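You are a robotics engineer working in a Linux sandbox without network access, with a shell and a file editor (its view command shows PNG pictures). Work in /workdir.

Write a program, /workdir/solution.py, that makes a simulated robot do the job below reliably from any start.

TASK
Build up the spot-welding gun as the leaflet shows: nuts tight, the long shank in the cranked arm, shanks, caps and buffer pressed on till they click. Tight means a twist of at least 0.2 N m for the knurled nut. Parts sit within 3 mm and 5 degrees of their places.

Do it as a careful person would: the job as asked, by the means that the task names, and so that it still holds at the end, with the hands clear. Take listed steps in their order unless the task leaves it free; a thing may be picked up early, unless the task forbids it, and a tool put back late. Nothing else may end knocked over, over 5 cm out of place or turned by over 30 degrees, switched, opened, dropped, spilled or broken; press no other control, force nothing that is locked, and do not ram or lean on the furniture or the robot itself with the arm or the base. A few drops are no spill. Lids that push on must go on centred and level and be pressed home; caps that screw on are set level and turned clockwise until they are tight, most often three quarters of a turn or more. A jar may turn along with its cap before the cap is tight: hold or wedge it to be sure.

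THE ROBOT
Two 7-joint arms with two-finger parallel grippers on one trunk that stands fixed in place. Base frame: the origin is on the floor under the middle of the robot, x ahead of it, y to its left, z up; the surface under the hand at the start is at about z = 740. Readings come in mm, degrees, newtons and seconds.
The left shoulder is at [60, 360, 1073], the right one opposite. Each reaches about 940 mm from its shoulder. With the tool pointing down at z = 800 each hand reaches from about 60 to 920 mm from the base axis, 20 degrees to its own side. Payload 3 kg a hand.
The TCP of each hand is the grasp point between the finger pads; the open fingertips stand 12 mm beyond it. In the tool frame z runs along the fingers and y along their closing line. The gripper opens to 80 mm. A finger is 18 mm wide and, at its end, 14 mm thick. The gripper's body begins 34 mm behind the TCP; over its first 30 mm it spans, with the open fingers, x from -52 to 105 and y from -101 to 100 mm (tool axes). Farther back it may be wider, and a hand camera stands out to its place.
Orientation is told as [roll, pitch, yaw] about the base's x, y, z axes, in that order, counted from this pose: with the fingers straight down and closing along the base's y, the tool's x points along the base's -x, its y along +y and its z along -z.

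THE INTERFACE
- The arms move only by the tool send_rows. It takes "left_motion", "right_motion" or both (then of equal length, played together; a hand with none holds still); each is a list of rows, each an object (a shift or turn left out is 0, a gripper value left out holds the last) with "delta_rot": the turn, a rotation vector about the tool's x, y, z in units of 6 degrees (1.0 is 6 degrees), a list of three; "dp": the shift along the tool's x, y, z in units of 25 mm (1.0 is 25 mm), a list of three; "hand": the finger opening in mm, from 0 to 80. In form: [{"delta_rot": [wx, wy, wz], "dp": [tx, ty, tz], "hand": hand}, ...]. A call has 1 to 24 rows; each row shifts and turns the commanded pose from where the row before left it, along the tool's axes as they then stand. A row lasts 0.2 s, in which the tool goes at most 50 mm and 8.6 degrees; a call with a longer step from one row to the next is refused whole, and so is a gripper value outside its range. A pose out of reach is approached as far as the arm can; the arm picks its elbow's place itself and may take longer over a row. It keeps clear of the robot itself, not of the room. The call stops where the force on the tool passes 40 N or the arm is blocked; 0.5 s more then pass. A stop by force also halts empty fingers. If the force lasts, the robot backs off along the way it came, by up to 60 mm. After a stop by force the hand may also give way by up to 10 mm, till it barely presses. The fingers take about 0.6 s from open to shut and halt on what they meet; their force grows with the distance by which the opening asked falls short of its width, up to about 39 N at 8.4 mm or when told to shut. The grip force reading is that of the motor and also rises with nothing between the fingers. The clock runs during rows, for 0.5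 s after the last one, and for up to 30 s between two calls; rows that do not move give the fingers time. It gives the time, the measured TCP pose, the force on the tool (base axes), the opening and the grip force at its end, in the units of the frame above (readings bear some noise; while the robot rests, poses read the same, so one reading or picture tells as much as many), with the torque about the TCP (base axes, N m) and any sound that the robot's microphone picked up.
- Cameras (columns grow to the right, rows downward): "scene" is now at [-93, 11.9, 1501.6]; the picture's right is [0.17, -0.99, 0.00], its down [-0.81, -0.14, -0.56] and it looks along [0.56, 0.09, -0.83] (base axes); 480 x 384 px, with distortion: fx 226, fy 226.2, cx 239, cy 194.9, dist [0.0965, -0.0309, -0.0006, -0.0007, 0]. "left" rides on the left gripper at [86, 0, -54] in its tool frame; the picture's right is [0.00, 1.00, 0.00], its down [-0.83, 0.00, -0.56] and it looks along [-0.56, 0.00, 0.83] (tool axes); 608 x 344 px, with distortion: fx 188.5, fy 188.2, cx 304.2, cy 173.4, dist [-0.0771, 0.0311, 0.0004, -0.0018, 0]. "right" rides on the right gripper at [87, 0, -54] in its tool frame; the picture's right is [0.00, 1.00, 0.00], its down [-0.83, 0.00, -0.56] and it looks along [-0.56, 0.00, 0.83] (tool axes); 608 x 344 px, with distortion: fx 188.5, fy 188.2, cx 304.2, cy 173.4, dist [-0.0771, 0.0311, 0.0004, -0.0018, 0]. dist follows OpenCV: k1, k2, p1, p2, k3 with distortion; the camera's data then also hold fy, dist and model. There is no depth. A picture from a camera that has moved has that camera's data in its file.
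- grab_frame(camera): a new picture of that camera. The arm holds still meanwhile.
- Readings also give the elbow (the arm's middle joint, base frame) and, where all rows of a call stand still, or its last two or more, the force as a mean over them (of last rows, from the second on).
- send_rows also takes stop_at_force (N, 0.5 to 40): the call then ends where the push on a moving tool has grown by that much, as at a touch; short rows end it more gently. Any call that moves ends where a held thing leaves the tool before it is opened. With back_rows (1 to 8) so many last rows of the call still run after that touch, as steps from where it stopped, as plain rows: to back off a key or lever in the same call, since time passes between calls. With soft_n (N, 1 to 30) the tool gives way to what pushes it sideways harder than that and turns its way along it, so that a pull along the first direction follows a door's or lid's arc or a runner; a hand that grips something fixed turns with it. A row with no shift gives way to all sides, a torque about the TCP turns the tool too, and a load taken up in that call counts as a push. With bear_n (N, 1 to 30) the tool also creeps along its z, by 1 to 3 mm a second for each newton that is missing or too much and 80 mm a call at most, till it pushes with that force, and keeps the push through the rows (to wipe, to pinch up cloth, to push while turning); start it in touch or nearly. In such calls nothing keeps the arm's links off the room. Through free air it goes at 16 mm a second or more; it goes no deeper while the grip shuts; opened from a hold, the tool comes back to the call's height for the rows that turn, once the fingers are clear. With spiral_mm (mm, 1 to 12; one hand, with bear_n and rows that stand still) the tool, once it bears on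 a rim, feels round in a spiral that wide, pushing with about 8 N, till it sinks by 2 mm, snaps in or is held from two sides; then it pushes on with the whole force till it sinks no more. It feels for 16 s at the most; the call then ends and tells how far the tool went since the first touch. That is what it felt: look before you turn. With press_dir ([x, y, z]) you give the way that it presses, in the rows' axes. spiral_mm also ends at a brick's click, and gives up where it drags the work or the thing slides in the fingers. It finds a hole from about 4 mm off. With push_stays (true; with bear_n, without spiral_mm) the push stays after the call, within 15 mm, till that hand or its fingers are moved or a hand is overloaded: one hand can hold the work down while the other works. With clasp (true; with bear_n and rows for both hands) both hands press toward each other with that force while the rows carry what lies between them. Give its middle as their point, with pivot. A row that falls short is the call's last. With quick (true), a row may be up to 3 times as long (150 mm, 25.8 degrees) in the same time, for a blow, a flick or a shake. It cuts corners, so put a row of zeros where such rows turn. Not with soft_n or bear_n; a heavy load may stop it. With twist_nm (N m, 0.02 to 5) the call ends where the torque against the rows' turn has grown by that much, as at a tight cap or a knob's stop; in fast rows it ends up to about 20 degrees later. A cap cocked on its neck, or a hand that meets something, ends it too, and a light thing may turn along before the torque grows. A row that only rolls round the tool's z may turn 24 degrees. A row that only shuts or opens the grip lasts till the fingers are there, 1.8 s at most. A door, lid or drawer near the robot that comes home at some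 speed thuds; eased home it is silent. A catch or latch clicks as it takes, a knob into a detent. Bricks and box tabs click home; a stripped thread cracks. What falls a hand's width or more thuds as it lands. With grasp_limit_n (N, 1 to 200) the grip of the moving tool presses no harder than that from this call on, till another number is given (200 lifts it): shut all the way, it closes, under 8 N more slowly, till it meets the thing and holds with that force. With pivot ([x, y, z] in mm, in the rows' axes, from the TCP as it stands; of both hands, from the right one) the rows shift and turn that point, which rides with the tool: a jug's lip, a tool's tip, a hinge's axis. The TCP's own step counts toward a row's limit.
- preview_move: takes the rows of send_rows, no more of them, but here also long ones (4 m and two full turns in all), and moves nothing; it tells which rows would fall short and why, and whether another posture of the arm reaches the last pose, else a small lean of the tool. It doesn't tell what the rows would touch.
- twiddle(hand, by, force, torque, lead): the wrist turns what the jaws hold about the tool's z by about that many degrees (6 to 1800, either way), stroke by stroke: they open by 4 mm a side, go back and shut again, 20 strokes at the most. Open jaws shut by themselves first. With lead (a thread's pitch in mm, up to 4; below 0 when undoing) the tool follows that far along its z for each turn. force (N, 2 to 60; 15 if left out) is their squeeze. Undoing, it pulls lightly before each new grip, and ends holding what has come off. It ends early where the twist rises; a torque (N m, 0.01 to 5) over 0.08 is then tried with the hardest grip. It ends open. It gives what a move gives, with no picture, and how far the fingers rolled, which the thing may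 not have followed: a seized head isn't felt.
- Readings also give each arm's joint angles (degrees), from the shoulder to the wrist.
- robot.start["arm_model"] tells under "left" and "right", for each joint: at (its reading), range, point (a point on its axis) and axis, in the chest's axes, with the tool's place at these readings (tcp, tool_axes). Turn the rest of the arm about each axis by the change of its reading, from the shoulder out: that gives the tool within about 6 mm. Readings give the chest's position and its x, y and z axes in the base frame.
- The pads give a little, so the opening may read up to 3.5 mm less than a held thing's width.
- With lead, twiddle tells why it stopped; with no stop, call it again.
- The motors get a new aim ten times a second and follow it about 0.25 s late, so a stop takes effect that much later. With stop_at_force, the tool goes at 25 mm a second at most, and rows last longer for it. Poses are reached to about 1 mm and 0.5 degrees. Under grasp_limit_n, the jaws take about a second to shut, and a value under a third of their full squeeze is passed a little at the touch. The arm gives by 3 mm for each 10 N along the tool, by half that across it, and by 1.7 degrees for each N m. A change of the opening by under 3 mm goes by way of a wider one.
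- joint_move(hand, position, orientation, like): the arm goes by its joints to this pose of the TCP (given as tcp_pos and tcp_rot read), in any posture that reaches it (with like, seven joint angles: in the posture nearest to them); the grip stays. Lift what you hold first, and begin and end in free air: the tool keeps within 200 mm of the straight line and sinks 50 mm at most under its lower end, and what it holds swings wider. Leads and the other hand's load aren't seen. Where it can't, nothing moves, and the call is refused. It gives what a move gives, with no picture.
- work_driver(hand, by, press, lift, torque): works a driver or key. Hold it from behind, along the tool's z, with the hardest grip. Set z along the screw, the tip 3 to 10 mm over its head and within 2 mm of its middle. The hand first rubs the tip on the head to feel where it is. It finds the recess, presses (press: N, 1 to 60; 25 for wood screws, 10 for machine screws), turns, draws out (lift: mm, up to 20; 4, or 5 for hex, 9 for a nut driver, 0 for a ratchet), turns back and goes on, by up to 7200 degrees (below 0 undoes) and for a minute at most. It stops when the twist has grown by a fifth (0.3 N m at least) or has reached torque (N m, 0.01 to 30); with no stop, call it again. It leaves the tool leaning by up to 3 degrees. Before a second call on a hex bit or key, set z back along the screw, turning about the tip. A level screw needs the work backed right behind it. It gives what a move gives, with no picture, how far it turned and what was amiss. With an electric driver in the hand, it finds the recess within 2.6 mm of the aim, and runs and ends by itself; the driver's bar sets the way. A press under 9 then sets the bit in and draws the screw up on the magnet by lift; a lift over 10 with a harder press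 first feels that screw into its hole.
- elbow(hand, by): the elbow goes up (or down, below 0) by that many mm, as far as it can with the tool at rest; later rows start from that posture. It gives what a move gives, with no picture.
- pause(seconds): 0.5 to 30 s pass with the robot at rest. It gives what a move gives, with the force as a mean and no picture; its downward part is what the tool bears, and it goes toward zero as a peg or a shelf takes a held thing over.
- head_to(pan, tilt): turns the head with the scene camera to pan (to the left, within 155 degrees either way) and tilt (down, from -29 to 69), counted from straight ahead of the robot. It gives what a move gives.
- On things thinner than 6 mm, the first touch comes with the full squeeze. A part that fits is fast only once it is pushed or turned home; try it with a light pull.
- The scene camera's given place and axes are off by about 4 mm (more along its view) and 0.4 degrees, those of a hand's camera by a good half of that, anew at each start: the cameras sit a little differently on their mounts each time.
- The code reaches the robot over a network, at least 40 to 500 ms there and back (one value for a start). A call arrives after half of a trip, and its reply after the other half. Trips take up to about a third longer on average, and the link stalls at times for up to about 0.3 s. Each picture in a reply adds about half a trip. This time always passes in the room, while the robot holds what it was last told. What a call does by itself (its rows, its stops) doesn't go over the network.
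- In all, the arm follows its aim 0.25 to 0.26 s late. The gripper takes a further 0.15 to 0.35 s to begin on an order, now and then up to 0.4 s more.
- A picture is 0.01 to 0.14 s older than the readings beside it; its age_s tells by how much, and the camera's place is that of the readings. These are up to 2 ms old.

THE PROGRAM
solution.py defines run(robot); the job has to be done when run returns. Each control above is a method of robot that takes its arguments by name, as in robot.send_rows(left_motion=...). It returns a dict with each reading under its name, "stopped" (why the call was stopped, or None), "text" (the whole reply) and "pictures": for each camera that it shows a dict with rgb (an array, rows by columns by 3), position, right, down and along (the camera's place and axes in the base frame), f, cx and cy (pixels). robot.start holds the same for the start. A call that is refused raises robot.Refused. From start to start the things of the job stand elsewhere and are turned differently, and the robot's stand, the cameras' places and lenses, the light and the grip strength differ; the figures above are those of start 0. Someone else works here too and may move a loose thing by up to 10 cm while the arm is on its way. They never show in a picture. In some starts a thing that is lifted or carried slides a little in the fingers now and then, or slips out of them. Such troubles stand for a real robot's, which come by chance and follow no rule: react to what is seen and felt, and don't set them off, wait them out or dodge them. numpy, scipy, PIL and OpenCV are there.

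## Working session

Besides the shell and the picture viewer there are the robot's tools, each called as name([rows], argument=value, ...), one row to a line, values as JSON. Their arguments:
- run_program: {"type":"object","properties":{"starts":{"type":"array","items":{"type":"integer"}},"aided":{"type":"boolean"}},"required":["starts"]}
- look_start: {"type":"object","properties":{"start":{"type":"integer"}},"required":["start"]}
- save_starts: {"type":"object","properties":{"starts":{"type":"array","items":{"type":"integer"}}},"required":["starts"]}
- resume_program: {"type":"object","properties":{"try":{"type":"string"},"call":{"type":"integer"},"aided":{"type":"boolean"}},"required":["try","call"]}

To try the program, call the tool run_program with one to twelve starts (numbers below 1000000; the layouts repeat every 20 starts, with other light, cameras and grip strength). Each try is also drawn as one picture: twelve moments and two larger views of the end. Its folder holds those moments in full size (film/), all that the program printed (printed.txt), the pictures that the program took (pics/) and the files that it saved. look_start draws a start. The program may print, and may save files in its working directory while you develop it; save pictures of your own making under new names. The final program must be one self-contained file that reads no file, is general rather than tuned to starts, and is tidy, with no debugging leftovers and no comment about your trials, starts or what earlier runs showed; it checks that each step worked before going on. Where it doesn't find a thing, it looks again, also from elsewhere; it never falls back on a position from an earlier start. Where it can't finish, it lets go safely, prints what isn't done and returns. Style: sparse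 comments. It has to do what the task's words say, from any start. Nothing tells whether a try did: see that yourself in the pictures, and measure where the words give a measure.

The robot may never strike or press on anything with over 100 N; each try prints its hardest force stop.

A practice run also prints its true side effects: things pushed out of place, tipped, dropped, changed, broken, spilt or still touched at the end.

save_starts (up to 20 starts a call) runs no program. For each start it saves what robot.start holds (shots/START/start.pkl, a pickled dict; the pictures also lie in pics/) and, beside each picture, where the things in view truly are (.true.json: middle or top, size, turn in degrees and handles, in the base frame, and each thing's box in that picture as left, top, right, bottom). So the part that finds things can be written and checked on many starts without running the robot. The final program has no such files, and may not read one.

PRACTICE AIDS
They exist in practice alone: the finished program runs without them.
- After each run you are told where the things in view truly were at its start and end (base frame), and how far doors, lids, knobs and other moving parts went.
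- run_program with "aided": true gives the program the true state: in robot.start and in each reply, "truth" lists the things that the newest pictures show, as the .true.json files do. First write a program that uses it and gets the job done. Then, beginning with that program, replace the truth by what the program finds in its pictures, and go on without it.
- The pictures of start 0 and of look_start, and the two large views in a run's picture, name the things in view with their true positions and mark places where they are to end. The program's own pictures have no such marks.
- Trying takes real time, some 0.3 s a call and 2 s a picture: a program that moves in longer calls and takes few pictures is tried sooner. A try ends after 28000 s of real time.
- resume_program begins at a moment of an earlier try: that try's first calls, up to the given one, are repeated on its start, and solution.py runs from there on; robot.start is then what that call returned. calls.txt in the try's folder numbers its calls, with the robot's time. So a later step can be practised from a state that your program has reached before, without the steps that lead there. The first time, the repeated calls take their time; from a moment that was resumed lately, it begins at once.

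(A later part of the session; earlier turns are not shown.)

run_program(starts=[17,19,15,5,12,10,14,9], aided=true)

```text
start 17: the program ran to its end; ended at 1140 s after 653 calls; force stops 0; side effects: none; picture: runs/013_start17/film.png
truly, at the start (base frame, mm): straight copper arm middle [317.0, 240.0, 750.0], turned -82.0 degrees; black clamp plate middle [626.0, 361.0, 745.0], turned -69.0 degrees; thrust washer middle [589.0, -112.0, 757.0], turned -89.0 degrees; cranked moving arm middle [339.0, 499.0, 760.0], turned -35.0 degrees; large pivot bush middle [381.0, -161.0, 752.0], turned 113.0 degrees; spacer sleeve middle [311.0, -168.0, 755.0], turned -21.0 degrees; green side plate middle [532.0, 365.0, 745.0], turned -118.0 degrees; small link bush middle [331.0, -4.0, 747.0], turned 28.0 degrees; link pin middle [617.0, -358.0, 759.0], turned -148.0 degrees; braided copper shunt middle [576.0, 511.0, 747.0], turned -140.0 degrees; knurled nut middle [357.0, -77.0, 747.0], turned 154.0 degrees; knurled nut middle [352.0, 40.0, 747.0], turned -95.0 degrees; knurled nut middle [519.0, -50.0, 747.0], turned 56.0 degrees; knurled nut middle [666.0, 62.0, 747.0], turned 5.0 degrees; knurled nut middle [406.0, -314.0, 747.0], turned -160.0 degrees; rubber buffer middle [542.0, -208.0, 757.0], turned -116.0 degrees
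truly, at the end (base frame, mm): straight copper arm middle [446.0, 220.0, 785.0], turned -90.0 degrees; black clamp plate middle [446.0, 146.0, 800.0], turned -90.0 degrees; thrust washer middle [589.0, -112.0, 757.0], turned -89.0 degrees; cranked moving arm middle [339.0, 499.0, 760.0], turned -35.0 degrees; large pivot bush middle [381.0, -161.0, 752.0], turned 113.0 degrees; spacer sleeve middle [311.0, -168.0, 755.0], turned -21.0 degrees; green side plate middle [532.0, 365.0, 745.0], turned -118.0 degrees; small link bush middle [331.0, -4.0, 747.0], turned 28.0 degrees; link pin middle [617.0, -358.0, 759.0], turned -148.0 degrees; braided copper shunt middle [576.0, 511.0, 747.0], turned -140.0 degrees; knurled nut middle [357.0, -77.0, 747.0], turned 154.0 degrees; knurled nut middle [446.0, 146.0, 812.0], turned -83.0 degrees; knurled nut middle [519.0, -50.0, 747.0], turned 56.0 degrees; knurled nut middle [666.0, 62.0, 747.0], turned 5.0 degrees; knurled nut middle [406.0, -314.0, 747.0], turned -160.0 degrees; rubber buffer middle [613.0, 184.0, 784.0], turned -72.0 degrees

start 19: the program ran to its end; ended at 648 s after 420 calls; force stops 0; side effects: none; picture: runs/013_start19/film.png
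truly, at the start (base frame, mm): straight copper arm middle [410.0, 194.0, 750.0], turned -88.0 degrees; black clamp plate middle [529.0, 284.0, 745.0], turned -2.0 degrees; thrust washer middle [678.0, -154.0, 757.0], turned -98.0 degrees; cranked moving arm middle [451.0, 466.0, 760.0], turned -109.0 degrees; large pivot bush middle [420.0, -341.0, 752.0], turned -176.0 degrees; spacer sleeve middle [746.0, -113.0, 755.0], turned -157.0 degrees; green side plate middle [474.0, 102.0, 745.0], turned -97.0 degrees; small link bush middle [617.0, -291.0, 755.0], turned 59.0 degrees; link pin middle [543.0, -375.0, 759.0], turned -30.0 degrees; braided copper shunt middle [676.0, 398.0, 747.0], turned 78.0 degrees; knurled nut middle [462.0, 213.0, 747.0], turned -32.0 degrees; knurled nut middle [465.0, -98.0, 747.0], turned 40.0 degrees; knurled nut middle [470.0, -48.0, 747.0], turned 101.0 degrees; knurled nut middle [595.0, -399.0, 747.0], turned -89.0 degrees; knurled nut middle [464.0, -252.0, 747.0], turned -132.0 degrees; rubber buffer middle [707.0, -349.0, 749.0], turned -178.0 degrees
truly, at the end (base frame, mm): straight copper arm middle [547.0, 170.0, 785.0], turned -91.0 degrees; black clamp plate middle [546.0, 96.0, 800.0], turned 91.0 degrees; thrust washer middle [678.0, -154.0, 757.0], turned -98.0 degrees; cranked moving arm middle [451.0, 466.0, 760.0], turned -109.0 degrees; large pivot bush middle [420.0, -341.0, 752.0], turned -176.0 degrees; spacer sleeve middle [746.0, -113.0, 755.0], turned -157.0 degrees; green side plate middle [474.0, 102.0, 745.0], turned -97.0 degrees; small link bush middle [617.0, -291.0, 755.0], turned 59.0 degrees; link pin middle [543.0, -375.0, 759.0], turned -30.0 degrees; braided copper shunt middle [676.0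, 398.0, 747.0], turned 78.0 degrees; knurled nut middle [546.0, 96.0, 812.0], turned -92.0 degrees; knurled nut middle [465.0, -98.0, 747.0], turned 40.0 degrees; knurled nut middle [470.0, -48.0, 747.0], turned 101.0 degrees; knurled nut middle [595.0, -399.0, 747.0], turned -89.0 degrees; knurled nut middle [464.0, -252.0, 747.0], turned -132.0 degrees; rubber buffer middle [713.0, 134.0, 784.0], turned -174.0 degrees

start 15: the program ran to its end; ended at 1376 s after 688 calls; force stops 2, the hardest at 40 N; side effects: none; picture: runs/013_start15/film.png
truly, at the start (base frame, mm): straight copper arm middle [367.0, 122.0, 750.0], turned -105.0 degrees; black clamp plate middle [497.0, 288.0, 745.0], turned 63.0 degrees; thrust washer middle [577.0, -210.0, 757.0], turned -90.0 degrees; cranked moving arm middle [351.0, 428.0, 760.0], turned -94.0 degrees; large pivot bush middle [572.0, -152.0, 752.0], turned -90.0 degrees; spacer sleeve middle [332.0, -349.0, 755.0], turned 9.0 degrees; green side plate middle [588.0, 261.0, 745.0], turned 127.0 degrees; small link bush middle [729.0, -190.0, 747.0], turned 121.0 degrees; link pin middle [371.0, -172.0, 759.0], turned 154.0 degrees; braided copper shunt middle [608.0, 482.0, 747.0], turned 65.0 degrees; knurled nut middle [363.0, -77.0, 747.0], turned -52.0 degrees; knurled nut middle [275.0, -119.0, 747.0], turned 54.0 degrees; knurled nut middle [339.0, -436.0, 747.0], turned -106.0 degrees; knurled nut middle [287.0, 12.0, 747.0], turned -149.0 degrees; knurled nut middle [368.0, -276.0, 747.0], turned -50.0 degrees; rubber buffer middle [705.0, -395.0, 749.0], turned -135.0 degrees
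truly, at the end (base frame, mm): straight copper arm middle [446.0, 120.0, 785.0], turned -90.0 degrees; black clamp plate middle [497.0, 288.0, 745.0], turned 63.0 degrees; thrust washer middle [577.0, -210.0, 757.0], turned -90.0 degrees; cranked moving arm middle [351.0, 428.0, 760.0], turned -94.0 degrees; large pivot bush middle [572.0, -152.0, 752.0], turned -90.0 degrees; spacer sleeve middle [332.0, -349.0, 755.0], turned 9.0 degrees; green side plate middle [588.0, 261.0, 745.0], turned 127.0 degrees; small link bush middle [729.0, -190.0, 747.0], turned 121.0 degrees; link pin middle [371.0, -172.0, 759.0], turned 154.0 degrees; braided copper shunt middle [608.0, 482.0, 747.0], turned 65.0 degrees; knurled nut middle [363.0, -77.0, 747.0], turned -52.0 degrees; knurled nut middle [275.0, -119.0, 747.0], turned 54.0 degrees; knurled nut middle [339.0, -436.0, 747.0], turned -106.0 degrees; knurled nut middle [287.0, 12.0, 747.0], turned -149.0 degrees; knurled nut middle [368.0, -276.0, 747.0], turned -50.0 degrees; rubber buffer middle [705.0, -395.0, 749.0], turned -135.0 degrees
^^^^^^^^
  File "solution.py", line 2006, in g
    if after: after(o,c,*a,**k)
              ~~~~~^^^^^^^^^^^^
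  File "solution.py", line 2027, in <lambda>
    wrap_(Station,'review',lambda st,*a:list(st.bench.parts),lambda o,c,st,views,*a:log(' !review',len(views),'last p%d'%views[-1].number,'forgot',[pd(p) for p in c if p not in st.bench.parts],'found',[pd(p) for p in st.bench.parts if p not in c],'missing',st.missing()),True)
                                                                                                                         ~~~~~^^^^
IndexError: list index out of range

start 5: the program ran to its end; ended at 835 s after 523 calls; force stops 0; side effects: none; picture: runs/013_start5/film.png
truly, at the start (base frame, mm): straight copper arm middle [312.0, 297.0, 750.0], turned -87.0 degrees; black clamp plate middle [566.0, 428.0, 745.0], turned -170.0 degrees; thrust washer middle [588.0, -87.0, 757.0], turned -90.0 degrees; cranked moving arm middle [334.0, 539.0, 760.0], turned -93.0 degrees; large pivot bush middle [526.0, 3.0, 751.0], turned -180.0 degrees; spacer sleeve middle [505.0, -85.0, 763.0], turned 13.0 degrees; green side plate middle [443.0, 403.0, 745.0], turned 83.0 degrees; link pin middle [303.0, -147.0, 759.0], turned 124.0 degrees; braided copper shunt middle [489.0, 579.0, 747.0], turned 30.0 degrees; knurled nut middle [391.0, 212.0, 747.0], turned 131.0 degrees; knurled nut middle [480.0, -293.0, 747.0], turned 108.0 degrees; knurled nut middle [313.0, -33.0, 747.0], turned 12.0 degrees; knurled nut middle [391.0, -30.0, 747.0], turned 65.0 degrees; knurled nut middle [384.0, -294.0, 747.0], turned -146.0 degrees; rubber buffer middle [659.0, -114.0, 749.0], turned 148.0 degrees; short electrode shank middle [459.0, -81.0, 756.0], turned 90.0 degrees
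truly, at the end (base frame, mm): straight copper arm middle [445.0, 270.0, 785.0], turned -90.0 degrees; black clamp plate middle [446.0, 196.0, 800.0], turned 90.0 degrees; thrust washer middle [588.0, -87.0, 757.0], turned -90.0 degrees; cranked moving arm middle [334.0, 539.0, 760.0], turned -93.0 degrees; large pivot bush middle [526.0, 3.0, 751.0], turned -180.0 degrees; spacer sleeve middle [505.0, -84.0, 763.0], turned 13.0 degrees; green side plate middle [443.0, 403.0, 745.0], turned 83.0 degrees; small link bush middle [382.0, -100.0, 747.0], turned -31.0 degrees; link pin middle [303.0, -147.0, 759.0], turned 124.0 degrees; braided copper shunt middle [489.0, 579.0, 747.0], turned 30.0 degrees; knurled nut middle [391.0, 212.0, 747.0], turned 131.0 degrees; knurled nut middle [480.0, -293.0, 747.0], turned 108.0 degrees; knurled nut middle [313.0, -33.0, 747.0], turned 12.0 degrees; knurled nut middle [446.0, 196.0, 812.0], turned 63.0 degrees; knurled nut middle [384.0, -294.0, 747.0], turned -146.0 degrees; rubber buffer middle [613.0, 234.0, 784.0], turned 178.0 degrees

start 12: the program ran to its end; ended at 816 s after 564 calls; force stops 0; side effects: none; picture: runs/013_start12/film.png
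truly, at the start (base frame, mm): straight copper arm middle [412.0, 138.0, 750.0], turned -97.0 degrees; black clamp plate middle [619.0, 340.0, 745.0], turned -162.0 degrees; thrust washer middle [627.0, -110.0, 757.0], turned -90.0 degrees; cranked moving arm middle [454.0, 498.0, 760.0], turned -104.0 degrees; large pivot bush middle [569.0, -341.0, 752.0], turned -64.0 degrees; spacer sleeve middle [419.0, -47.0, 755.0], turned 126.0 degrees; green side plate middle [458.0, 314.0, 745.0], turned 36.0 degrees; small link bush middle [441.0, -334.0, 747.0], turned 105.0 degrees; link pin middle [460.0, -389.0, 759.0], turned 40.0 degrees; braided copper shunt middle [659.0, 493.0, 747.0], turned 8.0 degrees; knurled nut middle [371.0, 293.0, 747.0], turned 18.0 degrees; knurled nut middle [727.0, -48.0, 747.0], turned 32.0 degrees; knurled nut middle [390.0, -127.0, 747.0], turned -179.0 degrees; knurled nut middle [345.0, -205.0, 747.0], turned -35.0 degrees; knurled nut middle [428.0, -223.0, 747.0], turned 66.0 degrees; rubber buffer middle [572.0, -65.0, 749.0], turned -39.0 degrees
truly, at the end (base frame, mm): straight copper arm middle [495.0, 220.0, 785.0], turned -89.0 degrees; black clamp plate middle [496.0, 146.0, 800.0], turned 90.0 degrees; thrust washer middle [627.0, -110.0, 757.0], turned -90.0 degrees; cranked moving arm middle [454.0, 498.0, 760.0], turned -104.0 degrees; large pivot bush middle [569.0, -341.0, 752.0], turned -64.0 degrees; spacer sleeve middle [419.0, -47.0, 755.0], turned 126.0 degrees; green side plate middle [458.0, 314.0, 745.0], turned 36.0 degrees; small link bush middle [441.0, -334.0, 747.0], turned 105.0 degrees; link pin middle [460.0, -389.0, 759.0], turned 40.0 degrees; braided copper shunt middle [659.0, 493.0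, 747.0], turned 8.0 degrees; knurled nut middle [496.0, 146.0, 812.0], turned 3.0 degrees; knurled nut middle [727.0, -48.0, 747.0], turned 32.0 degrees; knurled nut middle [390.0, -127.0, 747.0], turned -179.0 degrees; knurled nut middle [345.0, -205.0, 747.0], turned -35.0 degrees; knurled nut middle [428.0, -223.0, 747.0], turned 66.0 degrees; rubber buffer middle [663.0, 184.0, 784.0], turned 42.0 degrees

start 10: the program ran to its end; ended at 836 s after 560 calls; force stops 0; side effects: none; picture: runs/013_start10/film.png
truly, at the start (base frame, mm): straight copper arm middle [428.0, 391.0, 750.0], turned -79.0 degrees; black clamp plate middle [428.0, 187.0, 745.0], turned 100.0 degrees; thrust washer middle [677.0, -10.0, 757.0], turned -90.0 degrees; cranked moving arm middle [515.0, 678.0, 760.0], turned -109.0 degrees; large pivot bush middle [740.0, -124.0, 752.0], turned 125.0 degrees; spacer sleeve middle [506.0, 72.0, 755.0], turned -171.0 degrees; green side plate middle [493.0, 163.0, 745.0], turned 107.0 degrees; small link bush middle [738.0, 41.0, 747.0], turned -176.0 degrees; link pin middle [449.0, -87.0, 759.0], turned -11.0 degrees; braided copper shunt middle [688.0, 442.0, 747.0], turned -172.0 degrees; knurled nut middle [561.0, 419.0, 747.0], turned -19.0 degrees; knurled nut middle [466.0, -219.0, 747.0], turned 104.0 degrees; knurled nut middle [549.0, 51.0, 747.0], turned -118.0 degrees; knurled nut middle [458.0, 76.0, 747.0], turned -117.0 degrees; knurled nut middle [410.0, 12.0, 747.0], turned -79.0 degrees; rubber buffer middle [398.0, -109.0, 749.0], turned -118.0 degrees
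truly, at the end (base frame, mm): straight copper arm middle [546.0, 320.0, 785.0], turned -90.0 degrees; black clamp plate middle [546.0, 246.0, 800.0], turned 90.0 degrees; thrust washer middle [677.0, -10.0, 757.0], turned -90.0 degrees; cranked moving arm middle [515.0, 678.0, 760.0], turned -109.0 degrees; large pivot bush middle [740.0, -124.0, 752.0], turned 125.0 degrees; spacer sleeve middle [506.0, 72.0, 755.0], turned -171.0 degrees; green side plate middle [493.0, 163.0, 745.0], turned 107.0 degrees; small link bush middle [738.0, 41.0, 747.0], turned -176.0 degrees; link pin middle [449.0, -87.0, 759.0], turned -11.0 degrees; braided copper shunt middle [688.0, 442.0, 747.0], turned -172.0 degrees; knurled nut middle [466.0, -219.0, 747.0], turned 104.0 degrees; knurled nut middle [549.0, 51.0, 747.0], turned -118.0 degrees; knurled nut middle [546.0, 246.0, 812.0], turned 179.0 degrees; knurled nut middle [410.0, 12.0, 747.0], turned -79.0 degrees; rubber buffer middle [398.0, -109.0, 749.0], turned -118.0 degrees; short electrode shank middle [562.0, 415.0, 785.0], turned 90.0 degrees

start 14: the program ran to its end; ended at 734 s after 520 calls; force stops 1, the hardest at 40 N; side effects: none; picture: runs/013_start14/film.png
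truly, at the start (base frame, mm): straight copper arm middle [258.0, 267.0, 750.0], turned -88.0 degrees; black clamp plate middle [407.0, 431.0, 745.0], turned -135.0 degrees; thrust washer middle [527.0, -60.0, 757.0], turned -90.0 degrees; cranked moving arm middle [309.0, 668.0, 760.0], turned -101.0 degrees; large pivot bush middle [600.0, -261.0, 752.0], turned 75.0 degrees; spacer sleeve middle [274.0, -117.0, 755.0], turned 179.0 degrees; green side plate middle [329.0, 96.0, 745.0], turned 58.0 degrees; small link bush middle [324.0, -115.0, 747.0], turned -130.0 degrees; link pin middle [412.0, 9.0, 759.0], turned 42.0 degrees; braided copper shunt middle [626.0, 569.0, 747.0], turned 167.0 degrees; knurled nut middle [333.0, 207.0, 747.0], turned 163.0 degrees; knurled nut middle [281.0, -3.0, 747.0], turned -5.0 degrees; knurled nut middle [330.0, 3.0, 747.0], turned 176.0 degrees; knurled nut middle [291.0, -275.0, 747.0], turned 29.0 degrees; knurled nut middle [344.0, -310.0, 747.0], turned 42.0 degrees; rubber buffer middle [260.0, -172.0, 749.0], turned 90.0 degrees
truly, at the end (base frame, mm): straight copper arm middle [395.0, 270.0, 785.0], turned -89.0 degrees; black clamp plate middle [396.0, 196.0, 800.0], turned 90.0 degrees; thrust washer middle [527.0, -60.0, 757.0], turned -90.0 degrees; cranked moving arm middle [309.0, 668.0, 760.0], turned -101.0 degrees; large pivot bush middle [600.0, -261.0, 752.0], turned 75.0 degrees; spacer sleeve middle [274.0, -117.0, 755.0], turned 179.0 degrees; green side plate middle [329.0, 96.0, 745.0], turned 58.0 degrees; small link bush middle [324.0, -115.0, 747.0], turned -130.0 degrees; link pin middle [412.0, 9.0, 759.0], turned 42.0 degrees; braided copper shunt middle [626.0, 569.0, 747.0],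 turned 167.0 degrees; knurled nut middle [333.0, 207.0, 747.0], turned 163.0 degrees; knurled nut middle [281.0, -3.0, 747.0], turned -5.0 degrees; knurled nut middle [396.0, 196.0, 812.0], turned 160.0 degrees; knurled nut middle [291.0, -275.0, 747.0], turned 29.0 degrees; knurled nut middle [344.0, -310.0, 747.0], turned 42.0 degrees; rubber buffer middle [563.0, 234.0, 784.0], turned 149.0 degrees

start 9: the program ran to its end; ended at 674 s after 429 calls; force stops 0; side effects: none; picture: runs/013_start9/film.png
truly, at the start (base frame, mm): straight copper arm middle [323.0, 161.0, 750.0], turned -85.0 degrees; black clamp plate middle [548.0, 312.0, 745.0], turned -59.0 degrees; thrust washer middle [580.0, -133.0, 757.0], turned -85.0 degrees; cranked moving arm middle [349.0, 406.0, 760.0], turned 81.0 degrees; large pivot bush middle [360.0, -317.0, 752.0], turned 8.0 degrees; spacer sleeve middle [544.0, -298.0, 763.0], turned -143.0 degrees; green side plate middle [387.0, 95.0, 745.0], turned -88.0 degrees; small link bush middle [584.0, -250.0, 756.0], turned 88.0 degrees; link pin middle [304.0, -152.0, 759.0], turned 21.0 degrees; braided copper shunt middle [528.0, 475.0, 747.0], turned -129.0 degrees; knurled nut middle [461.0, 281.0, 747.0], turned -81.0 degrees; knurled nut middle [316.0, -79.0, 747.0], turned 51.0 degrees; knurled nut middle [363.0, 5.0, 747.0], turned 12.0 degrees; knurled nut middle [666.0, -164.0, 747.0], turned -30.0 degrees; knurled nut middle [660.0, -356.0, 747.0], turned -158.0 degrees; rubber buffer middle [495.0, -377.0, 749.0], turned 172.0 degrees
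truly, at the end (base frame, mm): straight copper arm middle [446.0, 170.0, 785.0], turned -90.0 degrees; black clamp plate middle [446.0, 96.0, 800.0], turned -90.0 degrees; thrust washer middle [580.0, -133.0, 757.0], turned -85.0 degrees; cranked moving arm middle [349.0, 406.0, 760.0], turned 81.0 degrees; large pivot bush middle [360.0, -317.0, 752.0], turned 8.0 degrees; spacer sleeve middle [544.0, -298.0, 763.0], turned -143.0 degrees; green side plate middle [387.0, 95.0, 745.0], turned -88.0 degrees; small link bush middle [584.0, -250.0, 755.0], turned 88.0 degrees; link pin middle [304.0, -152.0, 759.0], turned 21.0 degrees; braided copper shunt middle [528.0, 475.0, 747.0], turned -129.0 degrees; knurled nut middle [461.0, 281.0, 747.0], turned -81.0 degrees; knurled nut middle [316.0, -79.0, 747.0], turned 51.0 degrees; knurled nut middle [446.0, 96.0, 812.0], turned 44.0 degrees; knurled nut middle [666.0, -164.0, 747.0], turned -30.0 degrees; knurled nut middle [660.0, -356.0, 747.0], turned -158.0 degrees; rubber buffer middle [613.0, 134.0, 784.0], turned -131.0 degrees
```

```bash
cd /workdir; for s in 17 19 5 12 10 14 9; do echo == $s; grep '^X' runs/013_start$s/log.txt | grep -E 'variant|snap|pop|inspect|failed|no direct|gf' | cut -c3-150; done
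```

```text
== 17
variant 0 gun [545.6 140.0 739.8]
gf 28.7 pitch 0.1
short shank push pos [-1.3 -0.5 0.0] cmd [-1.9 0.6 -1.1] F [0.6 0.4 4.9] M [3, -1, 3] gap 14.5 snap 
short shank pull pos [-1.3 -0.6 4.7] cmd [-1.5 0.5 3.1] F [-0.5 0.1 0.3] M [1, 1, 5] gap 14.5 pop 
short shank relax pos [-1.3 -0.6 4.7] cmd [-1.5 0.5 3.1] F [-0.5 0.1 0.3] M [1, 1, 5] gap 14.5 pop 
short shank again pos [-1.3 -0.6 4.7] cmd [-1.5 0.5 3.1] F [-0.5 0.1 0.3] M [1, 1, 5] gap 14.5 pop 
short shank again pos [-1.4 -0.3 0.0] cmd [-1.4 0.3 -1.8] F [1.7 0.5 4.4] M [0, -7, 1] gap 14.5 snap 
inspect True
gf 29.2 pitch 0.4
cap push pos [-0.9 -0.3 0.8] cmd [-0.6 0.7 -3.1] F [0.8 2.4 7.8] M [7, -5, -3] gap 15.1 snap 
cap relax pos [-0.8 -0.0 0.2] cmd [-0.8 1.2 -0.3] F [-1.4 -1.5 3.2] M [-1, -6, -1] gap 15.1 pop 
inspect False
gf 29.1 pitch 10.4
buffer push pos [2.0 0.2 0.6] cmd [0.6 -1.0 -2.9] F [0.9 -0.5 3.9] M [-2, 5, 4] gap 17.1 snap 
buffer pull pos [1.5 0.3 4.2] cmd [0.6 -0.2 1.7] F [1.2 -2.5 -1.0] M [-11, 2, 3] gap 17.1 pop 
buffer relax pos [1.5 0.3 4.2] cmd [0.6 -0.2 1.7] F [1.2 -2.5 -1.0] M [-11, 2, 3] gap 17.1 pop 
buffer again pos [1.8 0.0 0.8] cmd [0.4 -0.5 -2.7] F [0.7 -1.5 4.3] M [-9, 3, -1] gap 17.1 snap 
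inspect True
== 19
variant 0 gun [646.8 89.8 740.3]
no direct drag
gf 33.0 pitch 17.7
buffer push pos [3.0 0.2 -0.9] cmd [1.7 -2.4 -13.9] F [-3.5 -3.2 17.1] M [-1, 6, 0] gap 17.5 snap 
inspect True
== 5
variant 1 gun [546.3 189.0 739.8]
gf 30.5 pitch 0.2
short shank push pos [-0.8 0.4 1.2] cmd [-0.1 0.8 0.6] F [-3.3 -0.5 3.4] M [5, -3, 3] gap 14.9 snap 
inspect True
gf 30.1 pitch 0.1
cap push pos [-0.4 0.1 0.3] cmd [0.7 0.6 -2.0] F [-0.7 0.8 7.8] M [10, 3, 0] gap 14.9 snap, pop 
inspect True
gf 30.2 pitch 10.0
buffer push pos [2.4 -0.4 0.7] cmd [2.3 -0.0 -1.0] F [-1.6 0.5 3.3] M [-1, 11, -6] gap 16.9 snap 
inspect True
== 12
variant 2 gun [596.2 138.3 740.2]
gf 14.9 pitch 0.2
short shank push pos [-1.4 -0.8 -0.2] cmd [-1.1 1.1 1.2] F [-1.6 0.3 1.2] M [6, 6, -3] gap 14.9 snap 
inspect True
gf 14.7 pitch 0.1
cap push pos [-0.8 -0.6 -2.9] cmd [-0.5 1.6 -3.6] F [-0.9 0.4 6.4] M [6, 1, 5] gap 15.0 snap, pop 
cap push pos [-0.8 -0.8 -3.2] cmd [-0.5 1.6 -5.0] F [-0.5 2.9 11.0] M [6, -2, 5] gap 15.0 snap 
cap relax pos [-0.8 -0.8 -3.2] cmd [-0.5 1.6 -5.0] F [-0.5 2.9 11.0] M [6, -2, 5] gap 15.0 snap 
cap pull pos [-1.4 -0.9 0.1] cmd [-0.7 1.2 2.6] F [0.6 -0.8 0.6] M [-2, 0, 2] gap 15.0 pop 
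cap relax pos [-1.4 -0.9 0.1] cmd [-0.7 1.2 2.6] F [0.6 -0.8 0.6] M [-2, 0, 2] gap 15.0 pop 
cap again pos [-1.4 -0.9 0.1] cmd [-0.7 1.2 2.6] F [0.6 -0.8 0.6] M [-2, 0, 2] gap 15.0 pop 
cap again pos [-1.0 -0.6 -3.7] cmd [-0.5 1.1 -4.4] F [1.2 3.0 11.3] M [10, -5, 2] gap 15.0 snap 
inspect True
gf 40.0 pitch 18.4
buffer push pos [0.3 0.1 0.5] cmd [2.7 -0.5 -2.8] F [-1.4 2.8 3.9] M [6, -2, -1] gap 17.1 snap 
buffer pull pos [0.5 -0.0 3.7] cmd [2.7 -0.1 0.6] F [-1.2 -1.4 0.0] M [0, 0, 0] gap 16.6 pop 
buffer relax pos [0.5 -0.0 3.7] cmd [2.7 -0.1 0.6] F [-1.2 -1.4 0.0] M [0, 0, 0] gap 16.6 pop 
buffer again pos [0.3 -0.1 0.9] cmd [2.4 -0.4 -3.6] F [-1.2 0.4 4.1] M [6, 5, -3] gap 16.5 snap 
inspect True
== 10
variant 2 gun [647.0 239.8 740.9]
gf 12.6 pitch 0.2
short shank push pos [-1.3 0.2 0.3] cmd [-1.1 -0.3 0.4] F [-0.5 2.4 0.9] M [3, -4, 5] gap 14.9 snap 
inspect True
gf 12.6 pitch 0.1
cap push pos [-1.1 -0.0 -1.8] cmd [-0.8 2.0 -4.4] F [-0.4 -1.0 9.2] M [8, -10, 10] gap 15.1 snap 
cap pull pos [-0.6 0.1 0.2] cmd [-1.1 1.2 0.1] F [1.3 1.2 0.0] M [-1, 0, 5] gap 15.1 pop 
cap relax pos [-0.6 0.1 0.2] cmd [-1.1 1.2 0.1] F [1.3 1.2 0.0] M [-1, 0, 5] gap 15.1 pop 
cap again pos [-1.5 0.4 -2.0] cmd [-0.7 1.6 -2.7] F [1.6 -2.2 1.7] M [8, -9, 4] gap 15.1 snap 
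inspect True
no direct relay
== 14
variant 3 gun [495.8 190.3 740.2]
gf 13.1 pitch 0.2
short shank push pos [-0.7 -0.3 0.6] cmd [1.8 1.6 1.0] F [1.7 0.6 2.7] M [6, -12, -2] gap 14.9 snap 
inspect True
gf 12.5 pitch 0.4
cap push pos [-0.3 -0.3 3.6] cmd [2.7 2.7 5.5] F [-0.7 0.0 -0.1] M [0, 2, 3] gap 15.3 pop 
cap push pos [-1.0 -0.0 2.9] cmd [2.7 2.7 3.4] F [0.8 4.0 5.3] M [3, 1, -2] gap 15.3 snap 
cap side pos [-0.5 2.1 2.7] cmd [-0.5 2.1 2.7] F [-0.7 0.8 0.6] M [1, -1, 3] gap 15.4 pop at 40 N (the readings are from after the
cap relax pos [-0.5 2.1 2.7] cmd [-0.5 2.1 2.7] F [-0.7 0.8 0.6] M [1, -1, 3] gap 15.4 pop at 40 N (the readings are from after the
cap again pos [-0.5 2.1 2.7] cmd [-0.5 2.1 2.7] F [-0.7 0.8 0.6] M [1, -1, 3] gap 15.4 pop at 40 N (the readings are from after the
cap again pos [-1.0 2.2 2.7] cmd [-0.5 2.1 2.0] F [1.7 1.9 3.4] M [4, 3, 4] gap 15.4 snap 
inspect True
gf 39.0 pitch 0.2
buffer push pos [2.0 -0.2 0.1] cmd [2.4 -1.3 -0.9] F [0.2 -0.3 5.5] M [5, 2, 1] gap 16.8 snap 
inspect True
== 9
variant 3 gun [546.9 90.3 739.2]
bring failed
gf 38.7 pitch 10.2
buffer push pos [1.1 1.7 0.6] cmd [1.9 -0.4 -3.0] F [2.0 0.3 2.3] M [-2, -5, -2] gap 17.1 snap 
inspect True
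```

```bash
cd /workdir; f(){ grep '^X' runs/013_start$1/log.txt | grep -E "^X $2" | sed -E 's/^X (short shank|cap|buffer) //; s/ gap [0-9.]+//; s/, / /g' | cut -c1-110; }; echo 17 shank; f 17 short | tail -n +11 | head -34; echo 17 cap; f 17 cap | tail -n +6;  echo 12 cap; f 12 cap | tail -n +9
```

```text
17 shank
push pos [-0.8 -0.5 10.2] cmd [-0.6 0.9 9.7] F [-3.1 -0.4 0.9] M [-7 4 5]  
push pos [-1.1 -0.4 9.1] cmd [-0.9 0.8 8.2] F [-2.3 -0.4 0.5] M [-3 2 3]  
push pos [-0.9 -0.5 7.3] cmd [-1.1 0.8 6.7] F [-5.5 -0.8 2.5] M [2 6 9]  
push pos [-0.9 -0.4 6.3] cmd [-1.5 0.7 6.0] F [-2.1 -0.3 0.9] M [-2 -1 3]  
push pos [-1.6 -0.6 4.4] cmd [-1.7 0.7 4.5] F [0.5 0.0 1.3] M [-3 -1 -1]  
push pos [-0.9 -0.5 4.9] cmd [-1.7 0.7 3.8] F [-2.7 0.1 1.1] M [-1 1 6]  
push pos [-1.7 -0.5 4.1] cmd [-1.9 0.7 3.1] F [0.1 0.1 0.6] M [-2 -3 3]  
push pos [-1.3 -0.3 3.3] cmd [-1.9 0.7 2.4] F [-0.3 0.6 1.6] M [-2 -3 3]  
push pos [-1.1 -0.3 2.2] cmd [-1.9 0.7 1.7] F [-0.2 -0.5 1.6] M [-4 3 1]  
push pos [-1.0 -0.2 1.2] cmd [-1.9 0.7 1.0] F [-1.6 -0.9 0.8] M [-5 2 5]  
push pos [-1.6 -0.3 1.3] cmd [-2.0 0.7 0.3] F [1.6 -0.6 0.8] M [-3 -4 1]  
push pos [-1.5 -0.4 1.1] cmd [-1.9 0.6 -0.4] F [0.2 -0.4 3.7] M [-1 -3 -1]  
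push pos [-1.3 -0.5 0.0] cmd [-1.9 0.6 -1.1] F [0.6 0.4 4.9] M [3 -1 3] snap 
push pos [-1.3 -0.5 0.0] cmd [-1.9 0.6 -1.8] F [2.7 0.6 4.6] M [3 -4 -1]  
push pos [-1.3 -0.5 0.1] cmd [-1.7 0.7 -2.5] F [1.3 2.0 7.0] M [2 -5 1]  
relax pos [-1.3 -0.5 0.1] cmd [-1.7 0.7 -2.5] F [1.3 2.0 7.0] M [2 -5 1]  
relax pos [-1.3 -0.6 0.0] cmd [-1.5 0.9 -1.6] F [0.3 -3.6 -0.4] M [2 -8 -2]  
relax pos [-1.3 -0.5 0.0] cmd [-1.5 0.5 -1.7] F [-0.3 0.0 0.9] M [3 -3 3]  
pull pos [-1.4 -0.5 0.0] cmd [-1.5 0.5 -1.1] F [2.1 0.1 0.8] M [-1 -9 -4]  
pull pos [-1.4 -0.5 0.0] cmd [-1.5 0.5 -0.5] F [2.0 -0.2 2.1] M [-5 -7 -1]  
pull pos [-1.4 -0.6 0.0] cmd [-1.5 0.5 0.1] F [2.8 0.2 -0.8] M [2 -12 -3]  
pull pos [-1.4 -0.6 0.0] cmd [-1.5 0.5 0.7] F [2.7 -0.4 -0.1] M [-2 -12 -2]  
pull pos [-1.4 -0.6 0.0] cmd [-1.5 0.5 1.3] F [0.6 -0.2 -1.4] M [-2 -7 -6]  
pull pos [-1.4 -0.6 0.1] cmd [-1.5 0.5 1.9] F [1.4 -1.7 -4.5] M [-1 -6 -6]  
pull pos [-1.4 -0.7 0.1] cmd [-1.5 0.5 2.5] F [1.8 -2.5 -8.2] M [-4 -5 -1]  
pull pos [-1.3 -0.6 4.7] cmd [-1.5 0.5 3.1] F [-0.5 0.1 0.3] M [1 1 5] pop 
relax pos [-1.3 -0.6 4.7] cmd [-1.5 0.5 3.1] F [-0.5 0.1 0.3] M [1 1 5] pop 
again pos [-1.3 -0.6 4.7] cmd [-1.5 0.5 3.1] F [-0.5 0.1 0.3] M [1 1 5] pop 
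again pos [-1.2 -0.4 3.4] cmd [-1.5 0.5 2.4] F [-0.9 0.7 0.7] M [-1 -4 5]  
again pos [-1.5 -0.4 2.6] cmd [-1.5 0.5 1.7] F [-0.3 0.3 0.6] M [1 0 -2]  
again pos [-1.3 -0.2 1.4] cmd [-1.5 0.5 1.0] F [0.3 -0.5 0.6] M [-1 0 1]  
again pos [-1.3 -0.2 1.4] cmd [-1.5 0.5 0.3] F [-0.3 -0.3 1.3] M [-4 -1 0]  
again pos [-1.7 -0.3 1.1] cmd [-1.5 0.5 -0.4] F [0.1 -1.3 3.6] M [-2 -5 3]  
again pos [-1.7 -0.3 1.1] cmd [-1.5 0.4 -1.1] F [1.7 -1.0 3.5] M [-1 -3 -2]  
17 cap
push pos [0.7 -0.3 9.8] cmd [-0.2 0.3 8.5] F [-0.8 0.4 -0.3] M [-3 -1 1]  
push pos [-0.3 -0.2 8.8] cmd [-0.5 0.5 7.0] F [-1.2 0.6 -1.8] M [-2 -2 1]  
push pos [-0.9 0.2 7.6] cmd [-0.6 0.5 5.5] F [-0.8 0.2 -0.0] M [-2 -2 0]  
push pos [-0.4 -0.0 5.5] cmd [-0.2 0.4 4.0] F [-0.3 0.7 -0.7] M [-2 -3 3]  
push pos [-0.5 -0.0 3.3] cmd [-0.2 0.4 2.5] F [-2.0 -0.7 -0.1] M [-2 1 2]  
push pos [-0.5 -0.0 3.3] cmd [-0.3 0.4 1.8] F [-1.0 0.1 -0.7] M [1 1 1]  
push pos [-0.2 -0.1 2.4] cmd [-0.3 0.4 1.1] F [-1.6 0.2 -1.0] M [-1 -2 2]  
push pos [-0.3 -0.5 2.2] cmd [-0.5 0.4 0.4] F [0.2 1.4 1.9] M [5 0 -1]  
push pos [-0.2 -0.6 2.1] cmd [-0.5 0.5 -0.3] F [-1.9 1.0 3.9] M [2 -3 2]  
push pos [-0.7 -0.7 1.9] cmd [-0.6 0.6 -1.0] F [0.1 2.0 5.5] M [7 -2 0]  
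push pos [-0.9 -0.6 1.9] cmd [-0.6 0.7 -1.7] F [-0.6 0.8 7.5] M [4 0 -1]  
push pos [-0.9 -0.6 1.9] cmd [-0.6 0.7 -2.4] F [0.1 0.5 7.8] M [3 -1 1]  
push pos [-0.9 -0.3 0.8] cmd [-0.6 0.7 -3.1] F [0.8 2.4 7.8] M [7 -5 -3] snap 
push pos [-1.0 -0.3 0.7] cmd [-0.5 0.9 -3.8] F [-1.4 3.5 9.1] M [7 -6 0]  
push pos [-1.0 -0.2 0.5] cmd [-0.7 1.2 -4.5] F [-0.1 0.8 12.9] M [6 -4 3]  
relax pos [-1.0 -0.2 0.5] cmd [-0.7 1.2 -4.5] F [-0.1 0.8 12.9] M [6 -4 3]  
relax pos [-1.0 -0.3 0.4] cmd [-0.7 1.3 -3.0] F [0.8 0.2 6.4] M [3 -3 1]  
relax pos [-1.0 -0.1 0.4] cmd [-0.6 1.3 -2.2] F [0.1 0.4 7.8] M [9 -3 5]  
relax pos [-1.0 -0.2 0.3] cmd [-0.6 1.4 -1.2] F [-2.2 -0.5 3.8] M [2 4 5]  
relax pos [-1.0 -0.2 0.3] cmd [-0.8 1.3 -0.8] F [0.1 -1.0 4.5] M [7 -3 2]  
relax pos [-0.8 -0.0 0.2] cmd [-0.8 1.2 -0.3] F [-1.4 -1.5 3.2] M [-1 -6 -1] pop 
pull pos [-0.7 0.3 0.4] cmd [-0.8 1.2 0.3] F [-0.9 -2.1 -0.1] M [-10 -4 1]  
pull pos [-0.7 0.4 0.4] cmd [-0.8 1.2 0.9] F [-0.4 -1.6 0.9] M [-10 -2 -1]  
pull pos [-1.1 0.4 1.6] cmd [-0.8 1.2 1.5] F [0.6 -0.6 0.4] M [-3 -3 1]  
pull pos [-1.0 0.7 1.7] cmd [-0.8 1.2 2.1] F [0.0 -1.9 -0.2] M [-7 -1 -1]  
pull pos [-1.1 0.9 2.4] cmd [-0.8 1.2 2.7] F [0.2 0.0 0.6] M [-5 -5 1]  
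pull pos [-1.2 0.7 3.5] cmd [-0.8 1.2 3.3] F [0.1 -0.3 -0.2] M [-3 -3 1]  
pull pos [-1.2 1.3 4.4] cmd [-0.8 1.2 3.9] F [0.5 -0.1 -0.4] M [-3 -4 -3]  
pull pos [-1.3 1.4 5.3] cmd [-0.8 1.2 4.5] F [0.1 0.2 -0.8] M [-2 -3 -1]  
pull pos [-1.3 1.4 5.3] cmd [-0.8 1.2 5.1] F [-0.2 0.6 -0.9] M [2 -5 0]  
pull pos [-1.4 1.5 6.3] cmd [-0.8 1.2 5.7] F [-0.3 -0.4 0.1] M [-4 -2 -2]  
pull pos [-1.4 1.5 6.3] cmd [-0.8 1.2 6.3] F [-0.1 -0.4 -0.7] M [-4 -4 -1]  
pull pos [-1.4 1.3 7.3] cmd [-0.8 1.2 6.9] F [1.1 0.8 0.0] M [-2 -8 0]  
pull pos [-1.2 1.0 7.3] cmd [-0.8 1.2 7.5] F [0.6 0.2 -0.1] M [4 -2 1]  
pull pos [-1.2 0.9 7.4] cmd [-0.8 1.2 8.1] F [0.1 1.7 -0.7] M [0 -3 3]  
relax pos [-1.2 0.9 7.4] cmd [-0.8 1.2 8.1] F [0.1 1.7 -0.7] M [0 -3 3]  
relax pos [-1.1 1.7 8.5] cmd [-0.8 1.4 8.1] F [0.6 -0.2 -0.2] M [-5 -8 -1]  
12 cap
push pos [-0.5 -0.3 4.0] cmd [-0.1 1.1 6.2] F [-1.5 1.0 -0.2] M [1 1 3]  
push pos [-0.6 -0.1 2.9] cmd [-0.2 1.2 5.5] F [-0.9 -0.5 -0.2] M [-3 4 0]  
push pos [-0.5 -0.4 2.2] cmd [-0.2 1.2 4.8] F [-1.1 0.9 0.4] M [-1 -1 3]  
push pos [-0.6 -0.2 2.3] cmd [-0.3 1.3 4.1] F [0.5 -0.2 -0.2] M [-7 4 5]  
push pos [-0.6 -0.2 2.0] cmd [-0.3 1.3 3.4] F [0.7 -0.1 3.2] M [-2 3 3]  
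push pos [-0.6 -0.2 2.0] cmd [-0.3 1.3 2.7] F [-0.2 -0.1 2.9] M [-4 4 3]  
push pos [-0.6 -0.2 1.8] cmd [-0.3 1.3 2.0] F [-1.0 0.7 5.0] M [1 2 2]  
push pos [-0.6 -0.2 1.8] cmd [-0.4 1.3 1.3] F [-0.9 0.1 4.7] M [3 1 2]  
push pos [-0.7 -0.4 1.6] cmd [-0.4 1.3 0.6] F [-0.7 1.1 7.7] M [0 -1 0]  
push pos [-0.7 -0.5 1.4] cmd [-0.4 1.4 -0.1] F [-0.0 1.0 7.3] M [6 2 3]  
push pos [-0.8 -0.8 0.3] cmd [-0.4 1.4 -0.8] F [-0.5 -0.0 8.5] M [4 4 2]  
push pos [-0.8 -0.4 -0.1] cmd [-0.4 1.4 -1.5] F [-0.8 -0.0 8.4] M [3 -2 2]  
push pos [-0.9 -0.9 -0.9] cmd [-0.4 1.4 -2.2] F [-0.4 1.3 9.0] M [5 2 2]  
push pos [-1.0 -1.2 -1.6] cmd [-0.4 1.5 -2.9] F [-0.4 1.7 8.9] M [10 0 4]  
push pos [-0.8 -0.6 -2.9] cmd [-0.5 1.6 -3.6] F [-0.9 0.4 6.4] M [6 1 5] snap pop 
push pos [-0.8 -0.7 -2.9] cmd [-0.5 1.6 -4.3] F [-0.7 0.7 9.1] M [5 -3 1]  
push pos [-0.8 -0.8 -3.2] cmd [-0.5 1.6 -5.0] F [-0.5 2.9 11.0] M [6 -2 5] snap 
relax pos [-0.8 -0.8 -3.2] cmd [-0.5 1.6 -5.0] F [-0.5 2.9 11.0] M [6 -2 5] snap 
relax pos [-0.8 -0.8 -3.3] cmd [-0.5 2.0 -3.6] F [-0.9 -0.5 7.8] M [7 -3 0]  
relax pos [-0.9 -0.8 -3.1] cmd [-0.6 1.9 -2.7] F [-0.3 -1.4 4.8] M [-1 -4 3]  
relax pos [-0.9 -0.8 -3.2] cmd [-0.7 1.8 -2.1] F [-0.1 -2.3 2.1] M [6 -4 6]  
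relax pos [-0.9 -0.9 -3.2] cmd [-0.7 1.5 -1.9] F [-0.0 -2.4 2.2] M [4 -11 7]  
relax pos [-1.0 -0.9 -3.2] cmd [-0.7 1.2 -1.6] F [1.4 -1.0 0.8] M [-2 -10 0]  
pull pos [-1.0 -0.9 -3.2] cmd [-0.7 1.2 -1.0] F [1.0 -0.5 -0.5] M [1 -10 -1]  
pull pos [-1.0 -0.9 -3.1] cmd [-0.7 1.2 -0.4] F [1.6 -2.2 -2.7] M [-3 -10 7]  
pull pos [-1.0 -0.9 -3.1] cmd [-0.7 1.2 0.2] F [0.5 -1.1 -3.0] M [-2 -6 3]  
pull pos [-1.0 -0.9 -3.1] cmd [-0.7 1.2 0.8] F [1.3 -1.9 -2.1] M [-1 -7 3]  
pull pos [-1.0 -0.9 -3.0] cmd [-0.7 1.2 1.4] F [0.8 -1.5 -5.3] M [1 -5 3]  
pull pos [-1.0 -0.9 -3.0] cmd [-0.7 1.2 2.0] F [1.2 -1.8 -6.0] M [-4 -1 1]  
pull pos [-1.4 -0.9 0.1] cmd [-0.7 1.2 2.6] F [0.6 -0.8 0.6] M [-2 0 2] pop 
relax pos [-1.4 -0.9 0.1] cmd [-0.7 1.2 2.6] F [0.6 -0.8 0.6] M [-2 0 2] pop 
again pos [-1.4 -0.9 0.1] cmd [-0.7 1.2 2.6] F [0.6 -0.8 0.6] M [-2 0 2] pop 
again pos [-1.1 -0.2 -0.1] cmd [-0.7 1.2 1.9] F [0.9 -1.7 0.4] M [-4 1 2]  
again pos [-1.1 -0.4 -1.0] cmd [-0.6 1.1 1.2] F [0.4 -1.7 -0.8] M [-6 0 -1]  
again pos [-0.7 -0.5 -2.0] cmd [-0.6 0.9 0.5] F [0.7 -0.1 1.3] M [-4 0 5]  
again pos [-0.8 -1.1 -2.1] cmd [-0.6 0.9 -0.2] F [1.5 0.3 3.0] M [2 1 2]  
again pos [-0.8 -1.1 -2.1] cmd [-0.5 0.9 -0.9] F [0.8 -0.7 2.5] M [4 1 -1]  
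again pos [-0.7 -0.6 -3.4] cmd [-0.5 0.9 -1.6] F [-0.2 0.3 3.8] M [0 1 3]  
again pos [-0.7 -0.6 -3.3] cmd [-0.5 0.9 -2.3] F [-0.0 0.1 6.3] M [10 -1 0]  
again pos [-0.7 -0.6 -3.3] cmd [-0.5 0.9 -3.0] F [0.8 -0.5 6.9] M [4 0 4]  
again pos [-0.7 -0.7 -3.4] cmd [-0.5 0.9 -3.7] F [-0.8 2.3 9.7] M [7 -4 4]  
again pos [-1.0 -0.6 -3.7] cmd [-0.5 1.1 -4.4] F [1.2 3.0 11.3] M [10 -5 2] snap 
again pos [-1.1 -1.2 -4.1] cmd [-0.4 1.4 -5.1] F [1.2 2.3 11.5] M [5 -9 1]  
again pos [-1.2 -1.2 -4.4] cmd [-0.3 1.6 -5.8] F [-1.4 2.9 14.4] M [10 -9 4]  
relax pos [-1.2 -1.2 -4.4] cmd [-0.3 1.6 -5.8] F [-1.4 2.9 14.4] M [10 -9 4]  
relax pos [-1.3 -1.0 -4.4] cmd [-0.5 1.9 -4.1] F [-0.4 0.5 9.7] M [5 -7 1]  
relax pos [-1.3 -1.0 -4.4] cmd [-0.6 2.0 -2.9] F [-0.7 -0.4 6.1] M [9 -13 5]  
relax pos [-1.4 -1.1 -4.4] cmd [-0.6 1.9 -2.2] F [-2.0 -2.4 2.1] M [2 -13 8]  
relax pos [-1.4 -1.1 -4.4] cmd [-0.9 1.6 -1.9] F [-2.7 -4.1 2.0] M [1 -13 6]  
relax pos [-1.4 -1.1 -4.3] cmd [-1.2 1.1 -1.7] F [0.1 -0.6 -0.4] M [2 -13 4]  
```

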